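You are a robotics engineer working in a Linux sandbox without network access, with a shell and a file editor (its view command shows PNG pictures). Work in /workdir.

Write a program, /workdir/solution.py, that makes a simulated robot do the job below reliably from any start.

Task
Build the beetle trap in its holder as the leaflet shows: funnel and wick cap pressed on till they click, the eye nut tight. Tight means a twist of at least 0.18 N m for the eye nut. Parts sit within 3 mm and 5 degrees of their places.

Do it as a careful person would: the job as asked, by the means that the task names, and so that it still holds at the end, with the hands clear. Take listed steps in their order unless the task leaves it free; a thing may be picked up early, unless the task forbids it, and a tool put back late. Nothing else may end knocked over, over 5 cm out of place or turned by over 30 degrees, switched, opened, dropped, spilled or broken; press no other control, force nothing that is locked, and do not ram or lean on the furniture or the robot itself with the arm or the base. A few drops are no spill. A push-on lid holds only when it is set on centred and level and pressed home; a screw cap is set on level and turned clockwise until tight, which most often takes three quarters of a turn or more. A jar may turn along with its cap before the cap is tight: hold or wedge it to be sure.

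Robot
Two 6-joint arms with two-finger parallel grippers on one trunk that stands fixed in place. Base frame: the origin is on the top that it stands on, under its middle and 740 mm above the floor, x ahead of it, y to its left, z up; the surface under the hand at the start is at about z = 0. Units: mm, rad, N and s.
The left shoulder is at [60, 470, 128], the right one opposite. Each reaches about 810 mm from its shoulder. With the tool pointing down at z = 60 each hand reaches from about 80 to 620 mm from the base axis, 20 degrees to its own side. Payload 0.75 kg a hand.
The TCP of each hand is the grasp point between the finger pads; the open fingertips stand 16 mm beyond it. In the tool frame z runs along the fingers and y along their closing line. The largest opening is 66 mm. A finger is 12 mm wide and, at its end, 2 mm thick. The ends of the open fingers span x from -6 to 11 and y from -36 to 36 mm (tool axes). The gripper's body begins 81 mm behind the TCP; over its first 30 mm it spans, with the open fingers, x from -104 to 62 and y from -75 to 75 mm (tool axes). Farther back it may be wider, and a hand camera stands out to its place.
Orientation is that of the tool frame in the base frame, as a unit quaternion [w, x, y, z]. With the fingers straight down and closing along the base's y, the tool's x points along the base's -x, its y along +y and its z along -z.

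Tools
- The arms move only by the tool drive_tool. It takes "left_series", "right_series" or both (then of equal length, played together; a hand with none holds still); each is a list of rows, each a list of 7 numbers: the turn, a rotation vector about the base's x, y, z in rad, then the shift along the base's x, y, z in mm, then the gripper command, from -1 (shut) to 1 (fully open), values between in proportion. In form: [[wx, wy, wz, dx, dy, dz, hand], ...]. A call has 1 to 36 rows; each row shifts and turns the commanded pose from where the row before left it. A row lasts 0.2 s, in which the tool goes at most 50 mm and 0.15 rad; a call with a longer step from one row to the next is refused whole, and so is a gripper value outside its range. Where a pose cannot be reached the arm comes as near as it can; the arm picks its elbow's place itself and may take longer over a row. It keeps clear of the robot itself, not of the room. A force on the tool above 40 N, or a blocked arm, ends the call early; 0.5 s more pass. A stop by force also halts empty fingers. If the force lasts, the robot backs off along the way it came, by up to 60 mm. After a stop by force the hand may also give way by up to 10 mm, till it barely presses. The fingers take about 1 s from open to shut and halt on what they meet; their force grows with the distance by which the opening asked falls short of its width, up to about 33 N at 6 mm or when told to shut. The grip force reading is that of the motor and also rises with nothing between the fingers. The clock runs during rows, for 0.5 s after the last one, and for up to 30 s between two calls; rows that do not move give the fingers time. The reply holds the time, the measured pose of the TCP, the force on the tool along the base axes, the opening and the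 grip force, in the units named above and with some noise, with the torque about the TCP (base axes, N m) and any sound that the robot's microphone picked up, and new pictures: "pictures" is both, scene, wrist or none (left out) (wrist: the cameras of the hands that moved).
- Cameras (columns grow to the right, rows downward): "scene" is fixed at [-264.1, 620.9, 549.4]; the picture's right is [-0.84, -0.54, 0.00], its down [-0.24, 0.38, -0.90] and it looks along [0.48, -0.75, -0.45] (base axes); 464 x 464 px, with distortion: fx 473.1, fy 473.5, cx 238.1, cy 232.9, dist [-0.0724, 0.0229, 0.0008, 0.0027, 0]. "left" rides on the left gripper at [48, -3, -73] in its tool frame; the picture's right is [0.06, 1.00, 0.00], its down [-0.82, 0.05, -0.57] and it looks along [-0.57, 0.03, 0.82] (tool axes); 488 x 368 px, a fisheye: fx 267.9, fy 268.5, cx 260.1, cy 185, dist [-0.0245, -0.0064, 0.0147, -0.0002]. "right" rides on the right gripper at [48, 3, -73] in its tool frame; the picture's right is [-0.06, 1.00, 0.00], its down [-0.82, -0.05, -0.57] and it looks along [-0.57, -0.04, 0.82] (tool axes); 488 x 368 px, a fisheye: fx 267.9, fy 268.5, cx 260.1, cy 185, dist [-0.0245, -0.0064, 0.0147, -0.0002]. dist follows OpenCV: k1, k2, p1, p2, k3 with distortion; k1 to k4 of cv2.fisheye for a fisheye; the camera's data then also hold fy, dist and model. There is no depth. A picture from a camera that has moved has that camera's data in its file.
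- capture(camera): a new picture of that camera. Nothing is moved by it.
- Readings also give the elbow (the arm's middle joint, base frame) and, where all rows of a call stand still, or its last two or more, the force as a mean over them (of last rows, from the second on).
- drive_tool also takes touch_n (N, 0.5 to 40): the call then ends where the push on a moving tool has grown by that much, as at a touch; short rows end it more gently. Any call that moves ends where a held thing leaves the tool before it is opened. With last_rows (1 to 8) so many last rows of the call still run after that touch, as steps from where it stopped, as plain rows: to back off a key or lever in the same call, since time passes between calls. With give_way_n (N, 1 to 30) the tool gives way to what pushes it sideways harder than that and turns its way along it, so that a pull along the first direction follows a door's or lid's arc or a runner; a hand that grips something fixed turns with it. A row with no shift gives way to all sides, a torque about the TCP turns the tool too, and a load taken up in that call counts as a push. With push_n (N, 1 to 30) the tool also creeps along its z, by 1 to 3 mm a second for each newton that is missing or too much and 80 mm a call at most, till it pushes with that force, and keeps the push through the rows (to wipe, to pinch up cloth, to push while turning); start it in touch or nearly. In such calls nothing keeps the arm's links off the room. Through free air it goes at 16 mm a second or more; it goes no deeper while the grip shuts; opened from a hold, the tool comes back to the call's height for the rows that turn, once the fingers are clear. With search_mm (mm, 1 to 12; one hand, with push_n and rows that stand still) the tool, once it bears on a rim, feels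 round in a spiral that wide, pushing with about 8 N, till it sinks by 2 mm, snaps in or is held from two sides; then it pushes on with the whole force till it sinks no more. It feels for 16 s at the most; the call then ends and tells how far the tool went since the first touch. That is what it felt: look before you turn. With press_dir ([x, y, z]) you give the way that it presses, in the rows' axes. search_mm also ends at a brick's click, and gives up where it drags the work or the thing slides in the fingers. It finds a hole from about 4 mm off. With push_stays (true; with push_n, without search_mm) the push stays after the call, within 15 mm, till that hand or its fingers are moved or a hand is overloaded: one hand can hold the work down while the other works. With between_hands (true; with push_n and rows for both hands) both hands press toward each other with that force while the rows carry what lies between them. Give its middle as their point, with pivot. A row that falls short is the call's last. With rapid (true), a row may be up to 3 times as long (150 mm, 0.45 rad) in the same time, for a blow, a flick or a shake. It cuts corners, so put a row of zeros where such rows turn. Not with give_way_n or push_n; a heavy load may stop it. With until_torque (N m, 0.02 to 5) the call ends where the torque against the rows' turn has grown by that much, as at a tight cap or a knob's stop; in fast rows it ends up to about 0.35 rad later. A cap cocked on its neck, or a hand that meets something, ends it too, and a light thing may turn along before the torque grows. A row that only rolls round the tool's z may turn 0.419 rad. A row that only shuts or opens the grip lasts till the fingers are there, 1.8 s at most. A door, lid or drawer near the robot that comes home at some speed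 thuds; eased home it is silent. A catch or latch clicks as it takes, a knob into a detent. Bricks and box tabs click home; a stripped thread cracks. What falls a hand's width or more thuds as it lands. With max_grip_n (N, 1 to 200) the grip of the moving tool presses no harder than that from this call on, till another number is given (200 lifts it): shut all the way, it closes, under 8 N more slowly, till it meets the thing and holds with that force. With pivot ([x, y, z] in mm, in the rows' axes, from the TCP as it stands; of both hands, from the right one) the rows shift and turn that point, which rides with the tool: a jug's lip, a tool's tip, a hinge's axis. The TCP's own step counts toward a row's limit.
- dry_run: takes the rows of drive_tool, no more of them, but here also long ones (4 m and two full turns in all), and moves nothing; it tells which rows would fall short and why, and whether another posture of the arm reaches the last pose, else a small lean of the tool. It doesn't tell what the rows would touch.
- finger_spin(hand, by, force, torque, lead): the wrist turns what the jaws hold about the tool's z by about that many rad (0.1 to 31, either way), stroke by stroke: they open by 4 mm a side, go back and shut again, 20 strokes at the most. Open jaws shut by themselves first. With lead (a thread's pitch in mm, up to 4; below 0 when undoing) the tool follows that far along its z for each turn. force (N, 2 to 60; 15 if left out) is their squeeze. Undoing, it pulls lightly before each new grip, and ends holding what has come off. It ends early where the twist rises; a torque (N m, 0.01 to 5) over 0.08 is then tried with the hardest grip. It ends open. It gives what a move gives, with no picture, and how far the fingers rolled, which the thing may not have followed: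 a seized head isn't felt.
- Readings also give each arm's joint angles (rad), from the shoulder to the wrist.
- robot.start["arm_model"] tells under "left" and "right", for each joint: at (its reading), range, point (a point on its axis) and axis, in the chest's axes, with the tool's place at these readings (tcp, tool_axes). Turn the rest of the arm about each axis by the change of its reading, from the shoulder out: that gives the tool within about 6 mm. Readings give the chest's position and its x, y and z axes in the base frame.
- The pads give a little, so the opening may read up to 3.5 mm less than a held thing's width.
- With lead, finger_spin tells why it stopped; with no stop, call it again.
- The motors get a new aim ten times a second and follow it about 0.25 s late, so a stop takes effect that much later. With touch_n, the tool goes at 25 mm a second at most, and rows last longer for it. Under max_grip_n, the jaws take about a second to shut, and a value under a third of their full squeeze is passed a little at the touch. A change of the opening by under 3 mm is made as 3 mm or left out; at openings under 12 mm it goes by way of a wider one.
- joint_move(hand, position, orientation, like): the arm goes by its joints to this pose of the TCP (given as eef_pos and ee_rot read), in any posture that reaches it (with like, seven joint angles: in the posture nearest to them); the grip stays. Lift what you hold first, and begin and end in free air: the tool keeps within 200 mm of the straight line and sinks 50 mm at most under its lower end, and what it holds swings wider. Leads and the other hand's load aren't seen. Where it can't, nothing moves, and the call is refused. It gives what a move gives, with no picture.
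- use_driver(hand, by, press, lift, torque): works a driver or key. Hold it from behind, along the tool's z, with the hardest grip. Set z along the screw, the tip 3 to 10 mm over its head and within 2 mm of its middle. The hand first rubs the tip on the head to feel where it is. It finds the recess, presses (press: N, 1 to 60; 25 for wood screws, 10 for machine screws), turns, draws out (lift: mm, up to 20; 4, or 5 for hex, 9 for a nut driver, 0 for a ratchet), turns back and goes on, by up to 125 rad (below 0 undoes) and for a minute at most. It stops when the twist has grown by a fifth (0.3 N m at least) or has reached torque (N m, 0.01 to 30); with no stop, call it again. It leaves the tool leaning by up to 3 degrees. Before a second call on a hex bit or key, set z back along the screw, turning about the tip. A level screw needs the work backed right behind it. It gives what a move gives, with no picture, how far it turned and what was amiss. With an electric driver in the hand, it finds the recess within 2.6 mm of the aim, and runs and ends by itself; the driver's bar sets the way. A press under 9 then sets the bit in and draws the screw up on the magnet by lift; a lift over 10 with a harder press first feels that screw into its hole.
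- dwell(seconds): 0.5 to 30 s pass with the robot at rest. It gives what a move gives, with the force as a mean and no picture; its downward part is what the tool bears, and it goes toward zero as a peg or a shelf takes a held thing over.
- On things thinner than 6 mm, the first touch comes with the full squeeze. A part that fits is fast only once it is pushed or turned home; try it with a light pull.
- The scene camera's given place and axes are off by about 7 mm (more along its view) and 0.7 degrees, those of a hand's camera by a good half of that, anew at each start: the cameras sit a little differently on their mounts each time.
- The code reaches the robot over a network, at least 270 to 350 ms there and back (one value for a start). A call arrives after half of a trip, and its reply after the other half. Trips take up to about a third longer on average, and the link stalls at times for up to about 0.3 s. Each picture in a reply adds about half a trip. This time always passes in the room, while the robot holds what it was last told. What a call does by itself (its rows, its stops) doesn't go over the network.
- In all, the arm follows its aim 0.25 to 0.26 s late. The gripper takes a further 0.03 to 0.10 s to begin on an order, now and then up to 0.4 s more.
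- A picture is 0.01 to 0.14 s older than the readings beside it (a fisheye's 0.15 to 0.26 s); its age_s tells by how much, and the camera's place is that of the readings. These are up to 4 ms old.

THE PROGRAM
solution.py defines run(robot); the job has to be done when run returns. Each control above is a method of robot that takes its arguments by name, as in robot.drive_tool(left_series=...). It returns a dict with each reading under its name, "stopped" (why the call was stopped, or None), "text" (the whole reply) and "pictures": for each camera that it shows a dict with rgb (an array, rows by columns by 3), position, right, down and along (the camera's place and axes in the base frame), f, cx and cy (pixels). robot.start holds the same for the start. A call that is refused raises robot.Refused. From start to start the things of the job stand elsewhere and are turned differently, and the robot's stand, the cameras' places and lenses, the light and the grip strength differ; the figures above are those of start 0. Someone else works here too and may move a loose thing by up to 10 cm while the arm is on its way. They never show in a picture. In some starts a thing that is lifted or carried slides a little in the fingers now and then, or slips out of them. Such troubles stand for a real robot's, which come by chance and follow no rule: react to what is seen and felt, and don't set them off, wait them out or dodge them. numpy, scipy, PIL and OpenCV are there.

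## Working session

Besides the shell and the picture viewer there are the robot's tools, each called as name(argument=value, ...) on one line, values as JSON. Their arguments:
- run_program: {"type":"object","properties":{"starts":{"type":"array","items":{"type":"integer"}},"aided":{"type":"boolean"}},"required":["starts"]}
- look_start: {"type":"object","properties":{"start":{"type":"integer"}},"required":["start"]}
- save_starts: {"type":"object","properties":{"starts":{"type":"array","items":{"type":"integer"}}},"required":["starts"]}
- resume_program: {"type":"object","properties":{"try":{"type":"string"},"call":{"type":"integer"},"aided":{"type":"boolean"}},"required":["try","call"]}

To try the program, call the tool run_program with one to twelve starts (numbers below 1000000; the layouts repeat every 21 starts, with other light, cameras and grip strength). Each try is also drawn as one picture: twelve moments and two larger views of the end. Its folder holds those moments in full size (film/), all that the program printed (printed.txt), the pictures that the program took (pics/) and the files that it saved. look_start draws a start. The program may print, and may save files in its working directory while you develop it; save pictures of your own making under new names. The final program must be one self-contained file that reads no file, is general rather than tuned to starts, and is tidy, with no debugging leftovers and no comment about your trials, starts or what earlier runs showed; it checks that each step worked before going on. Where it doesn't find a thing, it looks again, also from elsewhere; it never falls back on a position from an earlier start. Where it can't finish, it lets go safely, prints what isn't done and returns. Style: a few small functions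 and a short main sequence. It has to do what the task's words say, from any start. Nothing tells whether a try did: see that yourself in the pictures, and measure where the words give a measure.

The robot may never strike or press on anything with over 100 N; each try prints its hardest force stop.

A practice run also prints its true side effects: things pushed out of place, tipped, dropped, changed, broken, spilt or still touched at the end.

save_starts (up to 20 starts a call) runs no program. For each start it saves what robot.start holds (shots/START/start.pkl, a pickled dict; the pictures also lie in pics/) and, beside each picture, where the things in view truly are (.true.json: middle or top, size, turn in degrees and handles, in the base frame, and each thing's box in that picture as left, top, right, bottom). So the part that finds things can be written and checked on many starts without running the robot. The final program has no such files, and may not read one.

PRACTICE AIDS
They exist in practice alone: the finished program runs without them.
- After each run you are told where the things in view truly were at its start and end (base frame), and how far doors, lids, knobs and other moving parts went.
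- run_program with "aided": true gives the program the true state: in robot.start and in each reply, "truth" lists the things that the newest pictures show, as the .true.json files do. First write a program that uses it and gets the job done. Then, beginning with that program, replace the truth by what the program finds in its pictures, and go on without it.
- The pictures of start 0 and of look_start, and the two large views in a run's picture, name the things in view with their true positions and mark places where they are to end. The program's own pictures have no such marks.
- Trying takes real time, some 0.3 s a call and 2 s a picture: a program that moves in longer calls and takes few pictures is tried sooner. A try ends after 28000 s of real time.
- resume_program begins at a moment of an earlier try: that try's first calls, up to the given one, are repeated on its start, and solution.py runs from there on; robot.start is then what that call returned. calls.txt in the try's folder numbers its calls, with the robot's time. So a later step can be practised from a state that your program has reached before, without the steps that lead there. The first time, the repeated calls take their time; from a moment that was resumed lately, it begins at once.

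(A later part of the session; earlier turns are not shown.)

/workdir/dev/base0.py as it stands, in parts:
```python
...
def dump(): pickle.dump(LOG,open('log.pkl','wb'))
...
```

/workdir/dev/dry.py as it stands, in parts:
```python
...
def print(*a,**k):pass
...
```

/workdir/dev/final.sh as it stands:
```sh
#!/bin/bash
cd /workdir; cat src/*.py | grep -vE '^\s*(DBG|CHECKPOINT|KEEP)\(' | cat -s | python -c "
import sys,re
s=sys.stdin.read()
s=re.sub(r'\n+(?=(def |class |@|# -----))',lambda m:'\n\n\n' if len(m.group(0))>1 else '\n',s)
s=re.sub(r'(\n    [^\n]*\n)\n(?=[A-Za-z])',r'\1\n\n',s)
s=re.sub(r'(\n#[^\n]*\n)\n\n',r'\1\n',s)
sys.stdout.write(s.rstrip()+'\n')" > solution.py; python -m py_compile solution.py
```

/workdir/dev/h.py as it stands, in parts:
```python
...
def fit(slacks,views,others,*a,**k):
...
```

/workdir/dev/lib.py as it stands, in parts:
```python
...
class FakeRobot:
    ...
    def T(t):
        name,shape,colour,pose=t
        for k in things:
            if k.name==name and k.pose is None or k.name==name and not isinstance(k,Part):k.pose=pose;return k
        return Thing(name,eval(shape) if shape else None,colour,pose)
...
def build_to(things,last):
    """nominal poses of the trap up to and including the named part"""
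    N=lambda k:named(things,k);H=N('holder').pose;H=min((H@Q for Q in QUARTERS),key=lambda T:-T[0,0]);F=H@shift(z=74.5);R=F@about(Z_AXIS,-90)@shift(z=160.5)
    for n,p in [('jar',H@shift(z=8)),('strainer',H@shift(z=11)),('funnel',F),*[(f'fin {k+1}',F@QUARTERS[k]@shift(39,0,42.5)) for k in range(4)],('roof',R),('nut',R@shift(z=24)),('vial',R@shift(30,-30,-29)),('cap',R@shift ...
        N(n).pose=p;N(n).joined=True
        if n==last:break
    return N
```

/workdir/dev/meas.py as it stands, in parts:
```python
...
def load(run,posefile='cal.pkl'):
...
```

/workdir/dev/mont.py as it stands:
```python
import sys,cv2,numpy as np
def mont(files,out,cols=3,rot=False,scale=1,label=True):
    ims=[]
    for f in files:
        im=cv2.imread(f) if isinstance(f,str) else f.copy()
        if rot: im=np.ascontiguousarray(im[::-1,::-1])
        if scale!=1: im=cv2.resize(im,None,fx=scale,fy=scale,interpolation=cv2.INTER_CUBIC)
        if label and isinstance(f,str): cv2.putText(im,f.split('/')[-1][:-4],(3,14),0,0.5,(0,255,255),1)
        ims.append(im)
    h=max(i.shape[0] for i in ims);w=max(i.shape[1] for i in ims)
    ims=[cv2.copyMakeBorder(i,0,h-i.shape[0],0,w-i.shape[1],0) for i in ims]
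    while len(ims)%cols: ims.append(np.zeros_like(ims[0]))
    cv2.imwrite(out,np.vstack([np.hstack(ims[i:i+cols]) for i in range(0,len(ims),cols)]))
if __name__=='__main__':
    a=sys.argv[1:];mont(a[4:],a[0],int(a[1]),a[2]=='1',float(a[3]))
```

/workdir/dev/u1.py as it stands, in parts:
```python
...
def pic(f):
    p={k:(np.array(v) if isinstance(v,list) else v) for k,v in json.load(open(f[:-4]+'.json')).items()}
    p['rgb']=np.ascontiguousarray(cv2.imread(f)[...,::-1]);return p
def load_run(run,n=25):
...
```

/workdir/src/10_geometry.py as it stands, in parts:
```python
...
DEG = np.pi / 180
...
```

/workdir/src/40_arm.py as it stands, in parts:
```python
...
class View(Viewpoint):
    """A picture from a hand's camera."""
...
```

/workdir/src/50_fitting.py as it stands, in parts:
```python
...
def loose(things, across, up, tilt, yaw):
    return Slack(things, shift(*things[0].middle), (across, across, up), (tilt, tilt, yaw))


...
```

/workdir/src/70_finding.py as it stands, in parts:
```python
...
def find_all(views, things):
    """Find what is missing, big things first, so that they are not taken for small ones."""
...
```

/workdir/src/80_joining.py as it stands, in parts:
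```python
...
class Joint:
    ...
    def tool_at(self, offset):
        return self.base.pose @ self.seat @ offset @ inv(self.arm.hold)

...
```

```bash
cd /workdir; grep -v settle runs/080_start225/dbg.txt | cut -c1-170 | head -60
```

```text
c397 left [-1.6 0.2 1.7 106.9 48.9 150.7] [1.569, 0.248, 0.0, 1.726, -1.864, 0.853, -2.632]
c397 right [1.1 0.2 1.0 -10.9 109.8 66.1] [1.058, 0.168, 0.0, 0.995, -0.19, 1.915, 1.154]
c397 moves nut ('left', 55)
c402 #1 recheck nut 47 [0.3 -5.4 -0.7 0.6 0.3 8.1] E<2 -2 -1 t5 y0> 0s
c406 take [-0.1 -0.2 -1.4 0.3 -0.1 -0.1]
c407 grip nut 19.60 20.00 33.20
c415 #2 sight nut 61 82 [-1.9 1.4 -0.1 -6.5 -2.7 18.8] E<2 0 -1 t0 y0> E<3 1 -1 t0 y-0> 11s
c415 measured nut [0.2 -1.0 24.9 -6.7 -3.3 19.3]
c416 follow [0.0 0.0 19.0] [-4.0 2.1 9.3 -0.9 -0.2 -1.2]
c417 follow [0.0 0.0 16.0] [-0.1 -0.5 -3.9 0.5 0.4 0.1]
c418 follow [0.0 0.0 13.0] [2.2 -1.1 -1.8 0.3 -0.1 0.6]
c419 follow [0.0 0.0 3.0] [0.3 0.9 8.4 -0.7 0.1 0.3]
c423 #3 sight nut 65 84 [-0.3 -0.6 -0.2 0.2 -0.6 0.0] E<3 -0 -1 t-0 y0> E<3 -0 -1 t0 y0> 0s
c423 measured nut [0.7 0.6 11.0 -0.6 -0.5 -0.0]
c431 #4 sight nut 64 83 [0.4 0.0 -0.3 1.0 -0.6 0.2] E<2 0 -2 t0 y0> E<3 -0 -1 t0 y0> 0s
c431 measured nut [-0.4 1.3 22.5 0.9 -0.8 0.1]
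c432 follow [0.0 0.0 19.0] [-0.4 -1.6 -8.2 0.8 0.2 0.2]
c433 follow [0.0 0.0 16.0] [-1.0 0.1 -0.1 0.1 -0.0 -0.2]
c434 follow [0.0 0.0 13.0] [0.7 0.8 0.5 -0.0 -0.1 0.0]
c435 follow [0.0 0.0 3.0] [0.5 -0.5 -1.3 -0.3 0.2 0.2]
c436 press 4 [0.4 -1.1 0.7 -0.6 0.2 0.2] [0.8 -3.3 7.3]
c437 relaxed [0.9 -2.0 0.9 -0.9 0.3 0.3] [3.9 -9.2 7.7]
c444 #5 check nut 57 80 [-1.6 1.8 -0.3 0.9 -0.0 -1.0] E<2 1 -1 t0 y-0> E<3 1 -1 t0 y0> 4s
c444 measured nut [-0.0 -0.3 1.1 -0.1 -0.1 -0.5]
c451 #6 find_eye nut 57 78 [-0.4 -1.2 0.1 0.3 -0.3 0.1] E<2 -0 -2 t0 y-0> E<3 0 -1 t0 y-0> 0s
c451 eye [-0.0 -0.2 -0.0 -0.1 -0.1 -0.4]
c453 grip 2.80 [-1.4 0.2 -0.5 0.3 0.1 0.1] 0.02 [1.6 2.4 -0.2]
c454 twist 177.34 [-2.2 -1.3 1.6] 0.05 [-3.7 -4.5 -8.2] 2.80
c461 #7 find_eye nut 63 78 [0.5 0.7 -0.1 -0.2 0.2 0.8] E<3 1 -3 t0 y-1> E<3 0 -1 t0 y-1> 0s
c461 eye [0.0 -0.1 -0.7 -0.0 -0.0 -176.4]
c463 grip 3.20 [1.1 -0.1 1.8 0.3 -0.4 -0.2] 0.02 [-1.2 -3.7 0.1]
c464 twist 64.12 [1.5 -0.1 1.1] 0.06 [1.1 0.2 0.4] 3.00
c469 #8 find_eye nut 45 79 [-0.5 -0.2 0.6 -0.2 -0.1 -0.3] E<3 1 -2 t0 y-0> E<3 1 -1 t0 y-0> 0s
c469 eye [-0.0 0.1 -0.4 -0.0 -0.0 118.9]
c471 grip 4.40 [-0.0 0.4 -1.7 -0.2 -0.0 0.3] 0.01 [-2.5 -4.3 0.2]
c472 twist 177.34 [0.7 -0.5 -2.1] 0.00 [-0.2 -1.3 0.1] 4.30
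c477 #9 find_eye nut 62 76 [-0.4 -0.1 0.0 -0.1 -0.0 3.8] E<2 1 -2 t0 y0> E<3 0 -1 t0 y1> 0s
c477 eye [-0.0 0.0 -0.9 -0.0 -0.0 -54.9]
c480 grip 4.40 [0.6 0.4 -1.4 -0.5 0.1 0.1] -0.01 [-1.3 -0.7 0.4]
c481 twist 177.22 [-0.2 -0.4 -0.0] 0.03 [-2.6 -4.6 -3.2] 2.80
c486 #10 find_eye nut 47 80 [-0.2 -0.3 -0.1 0.2 -0.0 0.8] E<2 0 -2 t0 y1> E<2 0 -1 t0 y1> 0s
c486 eye [0.0 0.1 -1.4 -0.1 -0.1 128.8]
c491 grip 3.10 [0.8 0.1 0.6 0.1 -0.1 0.2] 0.01 [7.8 10.8 5.5]
c492 twist 177.54 [-1.0 -1.0 1.2] 0.08 [1.4 2.8 0.0] 3.10
c497 #11 find_eye nut 59 81 [0.0 0.1 0.1 -0.0 -0.0 0.9] E<2 0 -2 t0 y0> E<3 0 -1 t0 y0> 0s
c497 eye [-0.0 -0.0 -1.9 -0.0 -0.0 -47.3]
c499 grip 3.20 [0.1 -0.2 0.6 0.1 -0.3 0.3] 0.01 [7.4 12.0 6.9]
c500 twist 177.36 [-1.0 -1.3 1.5] 0.03 [-1.2 -1.5 -2.1] 3.20
c506 #12 find_eye nut 51 73 [-0.0 -0.1 0.0 -0.1 -0.0 0.4] E<2 0 -2 t0 y0> E<3 0 -1 t0 y1> 0s
c506 eye [-0.1 -0.0 -2.5 -0.0 -0.0 136.0]
c508 grip 3.00 [-0.0 0.3 0.3 0.0 -0.4 0.2] 0.04 [-0.6 -0.5 -0.4]
c509 twist 177.35 [-0.2 -1.3 1.5] 0.05 [1.7 2.4 0.1] 3.00
c514 #13 find_eye nut 56 80 [0.1 -0.0 -0.1 -0.0 0.0 0.6] E<3 0 -2 t0 y0> E<3 0 -1 t0 y1> 0s
c514 eye [-0.0 0.0 -3.1 -0.0 0.0 -40.3]
c516 grip 2.60 [-0.3 0.3 -0.2 0.2 -0.3 0.3] -0.03 [6.7 9.7 5.6]
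c517 twist 177.33 [-0.8 -1.9 3.5] 0.05 [0.0 0.7 -3.5] 2.80
c523 #14 find_eye nut 52 79 [-0.2 0.1 -0.0 0.1 -0.1 1.3] E<2 0 -2 t0 y0> E<2 0 -1 t0 y-1> 0s
c523 eye [-0.0 0.0 -3.5 -0.1 -0.1 144.0]
c525 grip 3.30 [0.0 0.4 1.2 0.2 -0.6 0.1] 0.00 [2.4 4.2 1.9]
c526 STOPPED stopped in row 33 (right hand): the torque grew by the amount asked; the commanded pose is now the measured one
```

```bash
cd /workdir; dev/final.sh; awk 'length>120' solution.py; grep -cE "DBG|CHECKPOINT|KEEP|open\(" solution.py; diff /tmp/final_v5.py solution.py; cp solution.py /tmp/final_v6.py; cp -r src /tmp/src_bak10
```

```text
0
1859a1860,1861
>             if min(ease(self.arm.joints_at(self.tool_at(offset))) for offset in self.way) < -6:
>                 raise Trouble(f"the seat is out of reach as the {self.part.name} is held")
1950a1953,1958
> 
>     def sight(self, count):
>         """The stud takes the nut however that has rolled in the fingers, so the hand keeps its heading."""
>         hold, shown = self.arm.hold, super().sight(count)
>         self.seat = self.seat @ turn([0, 0, gap(shift(), inv(hold) @ self.arm.hold)[5]])
>         return shown
```

run_program(starts=[236,237,238,239,240,241,242,243,244,245,246,247])

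```text
start 236: the program ran to its end; ended at 1730 s after 556 calls; force stops 0; side effects: none; picture: runs/081_start236/film.png
truly, at the start (base frame, mm): catch jar middle [108.0, -156.0, 38.0], turned -155.0 degrees; drain strainer middle [103.0, -69.0, 29.0], turned -78.0 degrees; trap fin middle [327.0, 184.0, 70.0], turned -12.0 degrees; trap fin middle [317.0, 140.0, 70.0], turned -12.0 degrees; trap fin middle [308.0, 96.0, 70.0], turned -12.0 degrees; trap fin middle [298.0, 52.0, 70.0], turned -12.0 degrees; trap roof middle [322.0, -400.0, 12.0], turned 81.0 degrees; lure vial middle [166.0, 108.0, 30.0], turned -24.0 degrees; trap funnel middle [403.0, -207.0, 77.0], turned -74.0 degrees; eye nut middle [145.0, -239.0, 8.0], turned -17.0 degrees; wick cap middle [234.0, -599.0, 10.0], turned -23.0 degrees; fin rack middle [289.0, 123.0, 22.0], turned -102.0 degrees
truly, at the end (base frame, mm): catch jar middle [290.0, -140.0, 46.0], turned -91.0 degrees; trap fin middle [290.0, -180.0, 179.0], turned -91.0 degrees; trap fin middle [251.0, -139.0, 179.0], turned 178.0 degrees; trap fin middle [292.0, -100.0, 179.0], turned 88.0 degrees; trap fin middle [330.0, -141.0, 179.0], turned -2.0 degrees; trap roof middle [291.0, -140.0, 247.0], turned -92.0 degrees; lure vial middle [259.0, -169.0, 237.0], turned -36.0 degrees; trap funnel middle [290.0, -140.0, 174.0], turned 178.0 degrees; eye nut middle [290.0, -140.0, 284.0], turned -167.0 degrees; wick cap middle [259.0, -169.0, 267.0], turned 92.0 degrees; fin rack middle [289.0, 124.0, 22.0], turned -102.0 degrees
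The trap is built.

start 237: the program ran to its end; ended at 1802 s after 565 calls; force stops 0; side effects: none; picture: runs/081_start237/film.png
truly, at the start (base frame, mm): catch jar middle [166.0, -38.0, 38.0], turned 152.0 degrees; drain strainer middle [437.0, -287.0, 29.0], turned 54.0 degrees; trap fin middle [337.0, 169.0, 70.0], turned 23.0 degrees; trap fin middle [355.0, 128.0, 70.0], turned 23.0 degrees; trap fin middle [372.0, 86.0, 70.0], turned 23.0 degrees; trap fin middle [389.0, 45.0, 70.0], turned 23.0 degrees; trap roof middle [367.0, -545.0, 12.0], turned -119.0 degrees; lure vial middle [454.0, -176.0, 30.0], turned -136.0 degrees; trap funnel middle [169.0, -208.0, 77.0], turned 144.0 degrees; eye nut middle [170.0, -325.0, 8.0], turned -142.0 degrees; wick cap middle [193.0, -566.0, 10.0], turned 110.0 degrees; trap leaflet middle [617.0, -174.0, 133.0], turned -95.0 degrees
truly, at the end (base frame, mm): catch jar middle [290.0, -139.0, 46.0], turned -180.0 degrees; trap fin middle [290.0, -179.0, 179.0], turned -90.0 degrees; trap fin middle [251.0, -139.0, 179.0], turned 180.0 degrees; trap fin middle [290.0, -99.0, 179.0], turned 90.0 degrees; trap fin middle [330.0, -139.0, 179.0], turned 0.0 degrees; trap roof middle [290.0, -140.0, 247.0], turned -91.0 degrees; lure vial middle [260.0, -169.0, 237.0], turned -17.0 degrees; trap funnel middle [290.0, -139.0, 174.0], turned 180.0 degrees; eye nut middle [290.0, -139.0, 284.0], turned -169.0 degrees; wick cap middle [260.0, -169.0, 267.0], turned 154.0 degrees
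the handover failed; trying again
The trap is built.

start 238: the program ran to its end; ended at 2497 s after 748 calls; force stops 0; side effects: none; picture: runs/081_start238/film.png
truly, at the start (base frame, mm): catch jar middle [405.0, 216.0, 38.0], turned -41.0 degrees; drain strainer middle [354.0, -201.0, 29.0], turned -22.0 degrees; trap fin middle [183.0, 207.0, 70.0], turned -12.0 degrees; trap fin middle [174.0, 162.0, 70.0], turned -12.0 degrees; trap fin middle [165.0, 118.0, 70.0], turned -12.0 degrees; trap fin middle [156.0, 74.0, 70.0], turned -12.0 degrees; trap roof middle [362.0, -457.0, 12.0], turned 93.0 degrees; lure vial middle [288.0, 104.0, 30.0], turned 103.0 degrees; trap funnel middle [229.0, -210.0, 77.0], turned 7.0 degrees; eye nut middle [369.0, -71.0, 8.0], turned 172.0 degrees; wick cap middle [185.0, -103.0, 10.0], turned 69.0 degrees; fin rack middle [146.0, 145.0, 22.0], turned -102.0 degrees; trap leaflet middle [601.0, -154.0, 133.0], turned -86.0 degrees
truly, at the end (base frame, mm): catch jar middle [290.0, -40.0, 46.0], turned -1.0 degrees; drain strainer middle [290.0, -41.0, 41.0], turned 180.0 degrees; trap fin middle [289.0, -80.0, 179.0], turned -91.0 degrees; trap fin middle [250.0, -40.0, 179.0], turned 179.0 degrees; trap fin middle [291.0, -1.0, 179.0], turned 89.0 degrees; trap fin middle [330.0, -41.0, 179.0], turned -1.0 degrees; trap roof middle [290.0, -40.0, 247.0], turned -91.0 degrees; lure vial middle [259.0, -69.0, 237.0], turned -140.0 degrees; trap funnel middle [290.0, -40.0, 174.0], turned -91.0 degrees; eye nut middle [290.0, -40.0, 284.0], turned -46.0 degrees; wick cap middle [259.0, -69.0, 267.0], turned -7.0 degrees; fin rack middle [146.0, 146.0, 22.0], turned -101.0 degrees
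the strainer is not where it was; trying again
the nut is not to be got at; trying again
the nut is not to be got at; trying again
The trap is built.

start 239: the program ran to its end; ended at 1796 s after 555 calls; force stops 0; side effects: none; picture: runs/081_start239/film.png
truly, at the start (base frame, mm): catch jar middle [423.0, -53.0, 38.0], turned 56.0 degrees; drain strainer middle [410.0, 157.0, 29.0], turned -168.0 degrees; trap fin middle [241.0, 197.0, 70.0], turned 15.0 degrees; trap fin middle [252.0, 154.0, 70.0], turned 15.0 degrees; trap fin middle [264.0, 110.0, 70.0], turned 15.0 degrees; trap fin middle [275.0, 67.0, 70.0], turned 15.0 degrees; trap roof middle [340.0, -486.0, 12.0], turned -162.0 degrees; lure vial middle [156.0, -83.0, 30.0], turned -160.0 degrees; trap funnel middle [197.0, -283.0, 77.0], turned -76.0 degrees; eye nut middle [51.0, -299.0, 8.0], turned 80.0 degrees; wick cap middle [181.0, -400.0, 10.0], turned 101.0 degrees; trap leaflet middle [609.0, -192.0, 133.0], turned -100.0 degrees; fin rack middle [235.0, 126.0, 22.0], turned -75.0 degrees
truly, at the end (base frame, mm): catch jar middle [290.0, -140.0, 46.0], turned 0.0 degrees; trap fin middle [290.0, -180.0, 179.0], turned -90.0 degrees; trap fin middle [251.0, -140.0, 179.0], turned -180.0 degrees; trap fin middle [290.0, -100.0, 179.0], turned 90.0 degrees; trap fin middle [330.0, -139.0, 179.0], turned 0.0 degrees; trap roof middle [290.0, -140.0, 247.0], turned -90.0 degrees; lure vial middle [260.0, -169.0, 237.0], turned 126.0 degrees; trap funnel middle [290.0, -140.0, 174.0], turned -90.0 degrees; eye nut middle [290.0, -140.0, 284.0], turned 70.0 degrees; wick cap middle [260.0, -169.0, 267.0], turned -86.0 degrees; fin rack middle [235.0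, 126.0, 22.0], turned -75.0 degrees
The trap is built.

start 240: the program ran to its end; ended at 1770 s after 567 calls; force stops 0; side effects: none; picture: runs/081_start240/film.png
truly, at the start (base frame, mm): catch jar middle [190.0, -19.0, 38.0], turned -56.0 degrees; drain strainer middle [429.0, -190.0, 29.0], turned -130.0 degrees; trap fin middle [432.0, 127.0, 70.0], turned -34.0 degrees; trap fin middle [408.0, 89.0, 70.0], turned -34.0 degrees; trap fin middle [383.0, 52.0, 70.0], turned -34.0 degrees; trap fin middle [358.0, 14.0, 70.0], turned -34.0 degrees; trap roof middle [262.0, -488.0, 12.0], turned 71.0 degrees; lure vial middle [144.0, 227.0, 30.0], turned 122.0 degrees; trap funnel middle [106.0, -222.0, 77.0], turned 3.0 degrees; eye nut middle [268.0, -320.0, 8.0], turned 0.0 degrees; wick cap middle [234.0, -237.0, 10.0], turned 151.0 degrees; fin rack middle [375.0, 83.0, 22.0], turned -124.0 degrees; trap leaflet middle [639.0, -139.0, 133.0], turned -78.0 degrees
truly, at the end (base frame, mm): catch jar middle [290.0, -140.0, 46.0], turned -91.0 degrees; drain strainer middle [289.0, -140.0, 41.0], turned 90.0 degrees; trap fin middle [290.0, -180.0, 179.0], turned -91.0 degrees; trap fin middle [251.0, -139.0, 179.0], turned 179.0 degrees; trap fin middle [291.0, -100.0, 179.0], turned 88.0 degrees; trap fin middle [330.0, -140.0, 179.0], turned -2.0 degrees; trap roof middle [290.0, -140.0, 247.0], turned -91.0 degrees; lure vial middle [261.0, -169.0, 237.0], turned 69.0 degrees; trap funnel middle [290.0, -140.0, 174.0], turned -1.0 degrees; eye nut middle [290.0, -140.0, 284.0], turned 103.0 degrees; wick cap middle [261.0, -169.0, 267.0], turned 26.0 degrees
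The trap is built.

start 241: the program ran to its end; ended at 1857 s after 627 calls; force stops 0; side effects: none; picture: runs/081_start241/film.png
truly, at the start (base frame, mm): catch jar middle [403.0, 284.0, 38.0], turned 170.0 degrees; drain strainer middle [182.0, -33.0, 29.0], turned 134.0 degrees; trap fin middle [203.0, 228.0, 70.0], turned -11.0 degrees; trap fin middle [195.0, 183.0, 70.0], turned -11.0 degrees; trap fin middle [187.0, 139.0, 70.0], turned -11.0 degrees; trap fin middle [178.0, 95.0, 70.0], turned -11.0 degrees; trap roof middle [333.0, -397.0, 12.0], turned -74.0 degrees; lure vial middle [274.0, -47.0, 38.0], turned 29.0 degrees; trap funnel middle [248.0, -158.0, 78.0], turned 165.0 degrees; eye nut middle [111.0, -331.0, 8.0], turned -114.0 degrees; wick cap middle [166.0, -185.0, 10.0], turned 132.0 degrees; fin rack middle [167.0, 166.0, 22.0], turned -101.0 degrees; trap leaflet middle [613.0, -19.0, 133.0], turned -86.0 degrees
truly, at the end (base frame, mm): catch jar middle [290.0, -40.0, 46.0], turned -91.0 degrees; trap fin middle [289.0, -79.0, 179.0], turned -91.0 degrees; trap fin middle [250.0, -39.0, 179.0], turned 179.0 degrees; trap fin middle [291.0, 0.0, 179.0], turned 89.0 degrees; trap fin middle [330.0, -41.0, 179.0], turned -2.0 degrees; trap roof middle [291.0, -40.0, 247.0], turned -92.0 degrees; lure vial middle [260.0, -69.0, 237.0], turned 69.0 degrees; trap funnel middle [290.0, -40.0, 174.0], turned -91.0 degrees; eye nut middle [290.0, -40.0, 284.0], turned 129.0 degrees; wick cap middle [260.0, -69.0, 267.0], turned -108.0 degrees; fin rack middle [168.0, 168.0, 22.0], turned -100.0 degrees
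The trap is built.

start 242: the program ran to its end; ended at 2059 s after 660 calls; force stops 0; side effects: none; picture: runs/081_start242/film.png
truly, at the start (base frame, mm): catch jar middle [320.0, -213.0, 38.0], turned -121.0 degrees; drain strainer middle [333.0, -43.0, 29.0], turned 116.0 degrees; trap fin middle [71.0, 257.0, 70.0], turned 19.0 degrees; trap fin middle [86.0, 214.0, 70.0], turned 19.0 degrees; trap fin middle [100.0, 172.0, 70.0], turned 19.0 degrees; trap fin middle [115.0, 129.0, 70.0], turned 19.0 degrees; trap roof middle [403.0, -478.0, 12.0], turned 161.0 degrees; lure vial middle [173.0, 24.0, 30.0], turned -137.0 degrees; trap funnel middle [87.0, -159.0, 99.0], turned -88.0 degrees; eye nut middle [112.0, -311.0, 8.0], turned -111.0 degrees; wick cap middle [151.0, -608.0, 10.0], turned 42.0 degrees
truly, at the end (base frame, mm): catch jar middle [190.0, -140.0, 46.0], turned 89.0 degrees; drain strainer middle [191.0, -139.0, 41.0], turned 179.0 degrees; trap fin middle [190.0, -180.0, 179.0], turned -91.0 degrees; trap fin middle [152.0, -139.0, 179.0], turned 179.0 degrees; trap fin middle [191.0, -100.0, 179.0], turned 89.0 degrees; trap fin middle [230.0, -141.0, 179.0], turned -1.0 degrees; trap roof middle [190.0, -140.0, 247.0], turned -94.0 degrees; lure vial middle [158.0, -167.0, 237.0], turned -16.0 degrees; trap funnel middle [190.0, -140.0, 174.0], turned 179.0 degrees; eye nut middle [190.0, -140.0, 284.0], turned -155.0 degrees; wick cap middle [158.0, -167.0, 267.0], turned -112.0 degrees; fin rack middle [71.0, 185.0, 22.0], turned -71.0 degrees
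the jar slipped out of the hand; trying again
the hand missed the nut; trying again
the hand missed the nut; trying again
The trap is built.

start 243: the program ran to its end; ended at 2305 s after 717 calls; force stops 0; side effects: none; picture: runs/081_start243/film.png
truly, at the start (base frame, mm): catch jar middle [171.0, -15.0, 38.0], turned -132.0 degrees; drain strainer middle [358.0, -43.0, 29.0], turned -78.0 degrees; trap fin middle [292.0, 236.0, 70.0], turned 1.0 degrees; trap fin middle [293.0, 191.0, 70.0], turned 1.0 degrees; trap fin middle [294.0, 146.0, 70.0], turned 1.0 degrees; trap fin middle [295.0, 101.0, 70.0], turned 1.0 degrees; trap roof middle [257.0, -511.0, 12.0], turned -175.0 degrees; lure vial middle [162.0, 126.0, 30.0], turned 93.0 degrees; trap funnel middle [317.0, -256.0, 77.0], turned -29.0 degrees; eye nut middle [91.0, -50.0, 8.0], turned 2.0 degrees; wick cap middle [104.0, -354.0, 10.0], turned 85.0 degrees; trap leaflet middle [514.0, -193.0, 133.0], turned -90.0 degrees; fin rack middle [270.0, 168.0, 22.0], turned -89.0 degrees
truly, at the end (base frame, mm): catch jar middle [190.0, -140.0, 46.0], turned 179.0 degrees; trap fin middle [190.0, -179.0, 179.0], turned -90.0 degrees; trap fin middle [152.0, -139.0, 179.0], turned 179.0 degrees; trap fin middle [191.0, -100.0, 179.0], turned 90.0 degrees; trap fin middle [230.0, -140.0, 179.0], turned -1.0 degrees; trap roof middle [191.0, -139.0, 247.0], turned -92.0 degrees; lure vial middle [159.0, -168.0, 237.0], turned 112.0 degrees; trap funnel middle [190.0, -140.0, 174.0], turned -91.0 degrees; eye nut middle [190.0, -140.0, 284.0], turned 178.0 degrees; wick cap middle [159.0, -168.0, 267.0], turned -112.0 degrees; fin rack middle [270.0, 168.0, 22.0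], turned -89.0 degrees; trap leaflet middle [514.0, -193.0, 133.0], turned -90.0 degrees
the jar is not where it was; trying again
the nut is not where it was; trying again
The trap is built.

start 244: the program ran to its end; ended at 1816 s after 583 calls; force stops 0; side effects: none; picture: runs/081_start244/film.png
truly, at the start (base frame, mm): catch jar middle [216.0, -6.0, 38.0], turned -110.0 degrees; drain strainer middle [172.0, 75.0, 29.0], turned -157.0 degrees; trap fin middle [398.0, 208.0, 70.0], turned 20.0 degrees; trap fin middle [413.0, 166.0, 70.0], turned 20.0 degrees; trap fin middle [428.0, 124.0, 70.0], turned 20.0 degrees; trap fin middle [443.0, 81.0, 70.0], turned 20.0 degrees; trap roof middle [360.0, -620.0, 12.0], turned -17.0 degrees; lure vial middle [294.0, -34.0, 30.0], turned -57.0 degrees; trap funnel middle [69.0, -239.0, 77.0], turned 126.0 degrees; eye nut middle [223.0, -490.0, 8.0], turned -5.0 degrees; wick cap middle [313.0, -397.0, 10.0], turned 97.0 degrees; fin rack middle [398.0, 137.0, 22.0], turned -70.0 degrees; trap leaflet middle [616.0, -219.0, 133.0], turned -104.0 degrees
truly, at the end (base frame, mm): catch jar middle [290.0, -140.0, 46.0], turned -91.0 degrees; trap fin middle [291.0, -180.0, 179.0], turned -90.0 degrees; trap fin middle [251.0, -139.0, 179.0], turned 179.0 degrees; trap fin middle [291.0, -100.0, 179.0], turned 90.0 degrees; trap fin middle [330.0, -140.0, 179.0], turned -1.0 degrees; trap roof middle [291.0, -140.0, 247.0], turned -91.0 degrees; lure vial middle [261.0, -170.0, 237.0], turned -49.0 degrees; trap funnel middle [290.0, -140.0, 174.0], turned -90.0 degrees; eye nut middle [290.0, -140.0, 284.0], turned 98.0 degrees; wick cap middle [261.0, -170.0, 267.0],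 turned -23.0 degrees; fin rack middle [398.0, 136.0, 22.0], turned -71.0 degrees
the handover failed; trying again
The trap is built.

start 245: the program ran to its end; ended at 1746 s after 565 calls; force stops 0; side effects: none; picture: runs/081_start245/film.png
truly, at the start (base frame, mm): catch jar middle [170.0, -232.0, 38.0], turned 29.0 degrees; drain strainer middle [117.0, 182.0, 29.0], turned -24.0 degrees; trap fin middle [319.0, 196.0, 70.0], turned 1.0 degrees; trap fin middle [320.0, 151.0, 70.0], turned 1.0 degrees; trap fin middle [321.0, 106.0, 70.0], turned 1.0 degrees; trap fin middle [322.0, 61.0, 70.0], turned 1.0 degrees; trap roof middle [253.0, -531.0, 12.0], turned -13.0 degrees; lure vial middle [461.0, -31.0, 30.0], turned 15.0 degrees; trap funnel middle [414.0, -166.0, 77.0], turned 69.0 degrees; eye nut middle [243.0, -337.0, 8.0], turned 94.0 degrees; wick cap middle [388.0, -347.0, 10.0], turned 70.0 degrees; fin rack middle [297.0, 128.0, 22.0], turned -89.0 degrees
truly, at the end (base frame, mm): catch jar middle [290.0, -140.0, 46.0], turned 90.0 degrees; trap fin middle [290.0, -180.0, 179.0], turned -91.0 degrees; trap fin middle [250.0, -139.0, 179.0], turned 179.0 degrees; trap fin middle [291.0, -100.0, 179.0], turned 90.0 degrees; trap fin middle [330.0, -140.0, 179.0], turned -1.0 degrees; trap roof middle [290.0, -140.0, 247.0], turned -91.0 degrees; lure vial middle [260.0, -169.0, 237.0], turned -136.0 degrees; trap funnel middle [290.0, -140.0, 174.0], turned 179.0 degrees; eye nut middle [290.0, -140.0, 284.0], turned -171.0 degrees; wick cap middle [260.0, -169.0, 267.0], turned 60.0 degrees; fin rack middle [297.0, 124.0, 22.0], turned -89.0 degrees
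The trap is built.

start 246: the program ran to its end; ended at 1721 s after 560 calls; force stops 0; side effects: none; picture: runs/081_start246/film.png
truly, at the start (base frame, mm): catch jar middle [76.0, -230.0, 38.0], turned 14.0 degrees; drain strainer middle [125.0, -136.0, 29.0], turned -12.0 degrees; trap fin middle [308.0, 211.0, 70.0], turned 31.0 degrees; trap fin middle [331.0, 172.0, 70.0], turned 31.0 degrees; trap fin middle [354.0, 133.0, 70.0], turned 31.0 degrees; trap fin middle [377.0, 94.0, 70.0], turned 31.0 degrees; trap roof middle [486.0, -571.0, 12.0], turned -100.0 degrees; lure vial middle [159.0, 52.0, 30.0], turned -122.0 degrees; trap funnel middle [309.0, -358.0, 77.0], turned 167.0 degrees; eye nut middle [239.0, -221.0, 8.0], turned -128.0 degrees; wick cap middle [354.0, -579.0, 10.0], turned 126.0 degrees; fin rack middle [322.0, 140.0, 22.0], turned -59.0 degrees
truly, at the end (base frame, mm): catch jar middle [290.0, -140.0, 46.0], turned 89.0 degrees; trap fin middle [290.0, -180.0, 179.0], turned -90.0 degrees; trap fin middle [251.0, -139.0, 179.0], turned 180.0 degrees; trap fin middle [291.0, -100.0, 179.0], turned 90.0 degrees; trap fin middle [330.0, -140.0, 179.0], turned 0.0 degrees; trap roof middle [291.0, -139.0, 247.0], turned -91.0 degrees; lure vial middle [260.0, -168.0, 237.0], turned 44.0 degrees; trap funnel middle [290.0, -140.0, 174.0], turned -90.0 degrees; eye nut middle [290.0, -140.0, 284.0], turned -21.0 degrees; wick cap middle [260.0, -168.0, 267.0], turned -35.0 degrees; fin rack middle [322.0, 141.0, 22.0], turned -59.0 degrees
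The trap is built.

start 247: the program ran to its end; ended at 1701 s after 554 calls; force stops 0; side effects: none; picture: runs/081_start247/film.png
truly, at the start (base frame, mm): catch jar middle [96.0, -20.0, 38.0], turned -38.0 degrees; drain strainer middle [428.0, -90.0, 29.0], turned 108.0 degrees; trap fin middle [425.0, 180.0, 70.0], turned -34.0 degrees; trap fin middle [400.0, 143.0, 70.0], turned -34.0 degrees; trap fin middle [375.0, 106.0, 70.0], turned -34.0 degrees; trap fin middle [349.0, 68.0, 70.0], turned -34.0 degrees; trap roof middle [389.0, -526.0, 12.0], turned 11.0 degrees; lure vial middle [143.0, 181.0, 30.0], turned -149.0 degrees; trap funnel middle [207.0, -259.0, 77.0], turned -165.0 degrees; eye nut middle [187.0, -379.0, 8.0], turned 167.0 degrees; wick cap middle [360.0, -227.0, 10.0], turned 141.0 degrees; fin rack middle [368.0, 138.0, 22.0], turned -124.0 degrees; trap leaflet middle [633.0, -110.0, 133.0], turned -82.0 degrees
truly, at the end (base frame, mm): catch jar middle [290.0, -140.0, 46.0], turned -1.0 degrees; drain strainer middle [291.0, -140.0, 41.0], turned 179.0 degrees; trap fin middle [290.0, -180.0, 179.0], turned -90.0 degrees; trap fin middle [250.0, -139.0, 179.0], turned 179.0 degrees; trap fin middle [290.0, -100.0, 179.0], turned 89.0 degrees; trap fin middle [330.0, -140.0, 179.0], turned -1.0 degrees; trap roof middle [291.0, -140.0, 247.0], turned -91.0 degrees; lure vial middle [261.0, -169.0, 237.0], turned -140.0 degrees; trap funnel middle [290.0, -140.0, 174.0], turned 179.0 degrees; eye nut middle [290.0, -140.0, 284.0], turned 160.0 degrees; wick cap middle [261.0, -169.0, 267.0], turned 110.0 degrees; fin rack middle [368.0, 138.0, 22.0], turned -124.0 degrees
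The trap is built.
```

```bash
cd /workdir; ls runs/081_start242/film; ls runs/081_start242/pics/*.png | xargs -n1 basename | sed 's/.png//' | tr '\n' ' '
```

```text
00_0s.png
01_63s.png
02_106s.png
03_210s.png
04_297s.png
05_481s.png
06_666s.png
07_991s.png
08_1160s.png
09_1451s.png
10_1703s.png
11_2059s.png
000_left 000_right 000_scene 006_left 009_left 011_left 014_left 016_left 019_left 023_left 026_left 028_left 031_left 035_left 038_right 040_right 043_right 045_right 048_right 050_right 054_right 057_right 060_right 064_right 066_right 069_right 071_right 074_right 078_right 094_left 096_left 099_left 103_left 105_left 108_left 111_right 114_right 116_right 118_right 122_right 124_right 128_right 130_right 132_right 136_left 140_left 143_right 146_right 148_right 150_right 160_right 163_left 166_left 178_right 180_left 185_right 195_right 197_left 200_left 216_right 219_left 222_right 232_right 234_left 236_left 248_right 250_left 254_left 264_right 277_right 279_left 283_left 297_right 300_left 303_left 312_left 315_right 318_right 332_left 335_right 340_left 351_right 364_right 366_left 368_left 382_right 384_left 389_left 400_right 412_right 414_left 416_left 431_right 433_left 437_right 447_right 450_left 452_left 459_right 467_right 469_left 473_right 485_right 499_right 510_right 512_left 515_left 521_right 524_left 527_right 530_left 532_left 542_right 545_left 551_right 560_right 569_right 578_right 588_right 600_right 614_right 625_right 636_right 647_right 652_right 654_left 657_right 669_right 672_left 674_left 687_right 689_left 692_right 703_right 705_left 707_left 718_right 720_left 
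```

View /workdir/runs/081_start242/film.png

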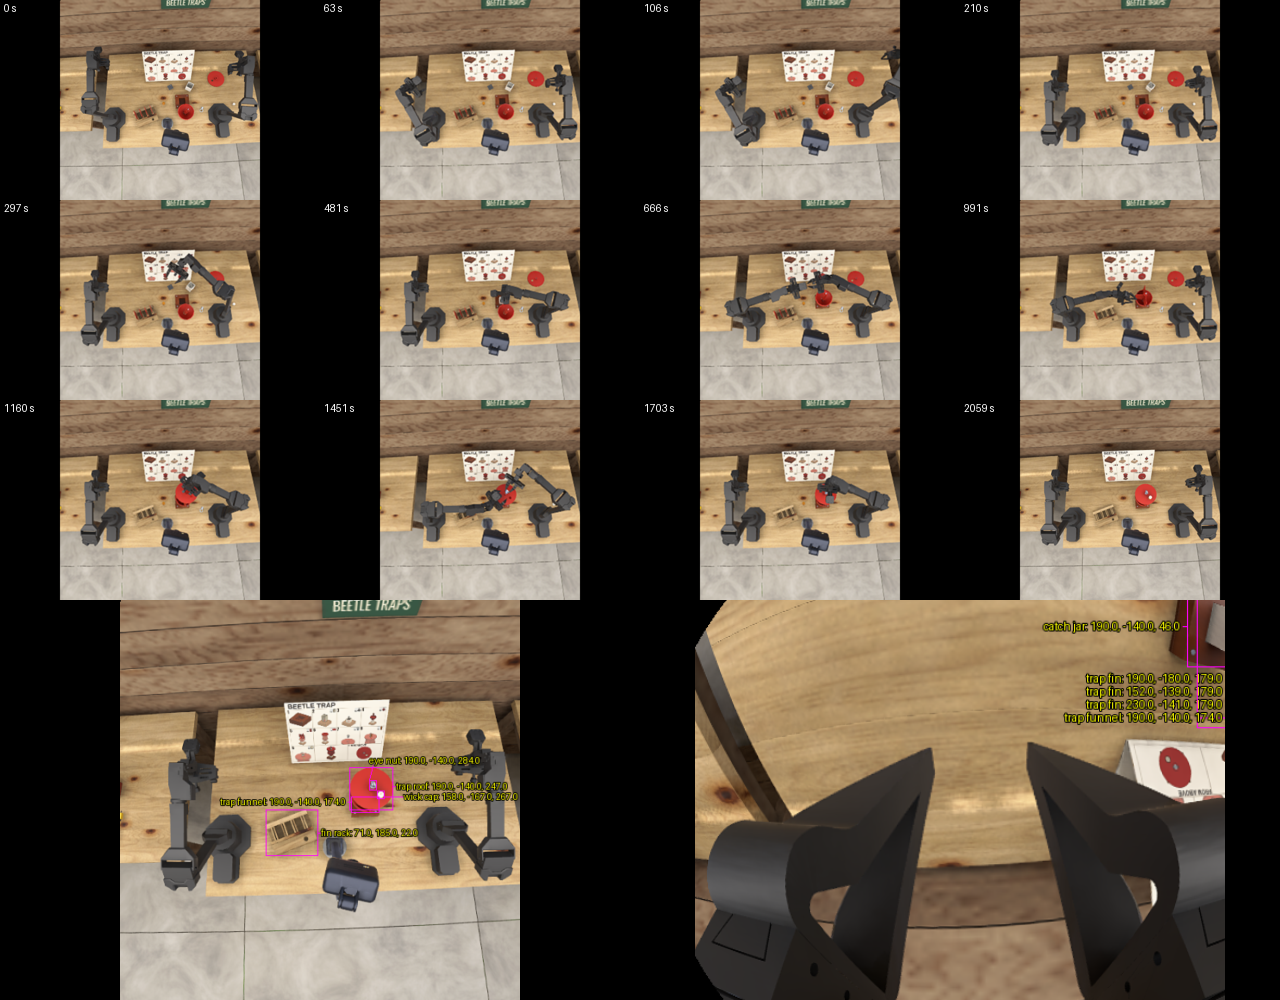

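save_starts(starts=[242,238])

```text
shots/242: start.pkl, pics/000_scene.true.json, pics/000_right.true.json, pics/000_left.true.json
shots/238: start.pkl, pics/000_scene.true.json, pics/000_right.true.json, pics/000_left.true.json
```

```bash
cd /workdir/dev; export OMP_NUM_THREADS=1 OPENBLAS_NUM_THREADS=1; cat > w6.py <<'E'
import lib
from lib import *
from u1 import *
run=sys.argv[1];D=f'/workdir/runs/{run}/pics/'
arms,things,views=load_run(run)
c=f'/workdir/data/w_{run}.pkl'
if not os.path.exists(c):
    find_all(views,things);pickle.dump({t.name:t.pose for t in things},open(c,'wb'))
P=pickle.load(open(c,'rb'))
for t in things:t.pose=P[t.name]
N=build_to(things,'roof')
L,R=arms
def V(n,w=66):
    a=arms['right' in n];a.width=w
    return View(a,pic(D+n+'.png'))
yaw=lambda T:round(np.arctan2(T[1,0],T[0,0])/DEG,1)
if __name__=='__main__':
  roof=N('roof');print('holder',yaw(N('holder').pose))
  for n in sys.argv[2:]:
    v=V(n);r=fit([loose([roof],2,2,1,3)],[v],[],5);T=v.arm.tool_at(v.joints)
    print(n,round(r.support[roof],2),yaw(r.poses[roof]),r.poses[roof][:3,3],'tool',T[:3,3].round(),T[:3,2])
E
python w6.py 081_start242 447_right 459_right 467_right 473_right 485_right 499_right 510_right 521_right 527_right 542_right 551_right 560_right 569_right 578_right 588_right 600_right 614_right 625_right 636_right 647_right 652_right 687_right 718_right; cd ..;  P=runs/081_start242/pics; python dev/mont.py /tmp/m.png 4 1 0.85 $(for n in 459_right 467_right 473_right 485_right 499_right 510_right 551_right 600_right 614_right 625_right 647_right 718_right; do echo $P/$n.png; done)
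```

```text
holder 0.0
447_right 0.06 -88.8 [ 187.86 -138.88  234.73] tool [ 192. -141.  309.] [ 0.    0.01 -1.  ]
459_right 0.1 -90.1 [ 190.28 -138.87  232.65] tool [ 192. -141.  282.] [ 0.  0. -1.]
467_right 0.8 -90.2 [ 188.94 -137.52  234.19] tool [ 191. -143.  331.] [-0.    0.01 -1.  ]
473_right 0.0 -90.0 [ 188.73 -138.19  234.16] tool [  99. -306.   78.] [ 0.39 -0.13 -0.91]
485_right 0.0 -90.0 [ 188.73 -138.19  234.16] tool [  94. -302.   83.] [ 0.36 -0.15 -0.92]
499_right 0.0 -90.0 [ 188.73 -138.19  234.16] tool [  75. -270.   57.] [ 0.64 -0.54 -0.55]
510_right 0.56 -93.0 [ 189.37 -137.61  234.25] tool [ 199. -145.  298.] [-0.58  0.5  -0.64]
521_right 0.53 -87.9 [ 187.74 -137.2   234.37] tool [ 194. -142.  285.] [-0.58  0.5  -0.64]
527_right 0.54 -88.8 [ 189.33 -137.59  234.2 ] tool [ 195. -143.  298.] [-0.57  0.49 -0.66]
542_right 0.65 -90.3 [ 189.   -137.81  234.29] tool [ 234. -175.  316.] [-0.59  0.49 -0.64]
551_right 0.72 -89.7 [ 188.22 -137.23  234.42] tool [ 189. -137.  306.] [-0.  0. -1.]
560_right 0.67 -91.4 [ 188.26 -138.48  234.42] tool [ 189. -135.  304.] [ 0.    0.01 -1.  ]
569_right 0.68 -91.3 [ 188.6  -138.34  234.56] tool [ 188. -136.  303.] [ 0.    0.01 -1.  ]
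578_right 0.72 -91.8 [ 188.92 -138.59  234.4 ] tool [ 189. -136.  302.] [ 0.    0.01 -1.  ]
588_right 0.72 -92.6 [ 188.76 -138.42  234.39] tool [ 188. -137.  300.] [-0.    0.01 -1.  ]
600_right 0.72 -92.6 [ 188.9  -138.76  234.57] tool [ 189. -136.  297.] [-0.    0.01 -1.  ]
614_right 0.66 -93.1 [ 188.87 -138.33  234.69] tool [ 190. -136.  295.] [-0.01  0.01 -1.  ]
625_right 0.71 -93.1 [ 188.91 -138.33  234.51] tool [ 189. -138.  302.] [ 0.    0.01 -1.  ]
636_right 0.7 -93.4 [ 188.82 -138.41  234.68] tool [ 190. -136.  298.] [-0.    0.01 -1.  ]
647_right 0.67 -93.3 [ 189.11 -138.63  234.51] tool [ 187. -139.  302.] [-0.   -0.01 -1.  ]
652_right 0.69 -93.0 [ 189.12 -138.63  234.41] tool [ 187. -139.  346.] [-0.    0.01 -1.  ]
687_right 0.64 -89.3 [ 189.45 -138.5   234.21] tool [ 171. -205.  314.] [-0.18  0.48 -0.86]
718_right 0.65 -87.4 [ 188.96 -137.84  234.04] tool [ 155. -164.  340.] [ 0.02  0.02 -1.  ]
```

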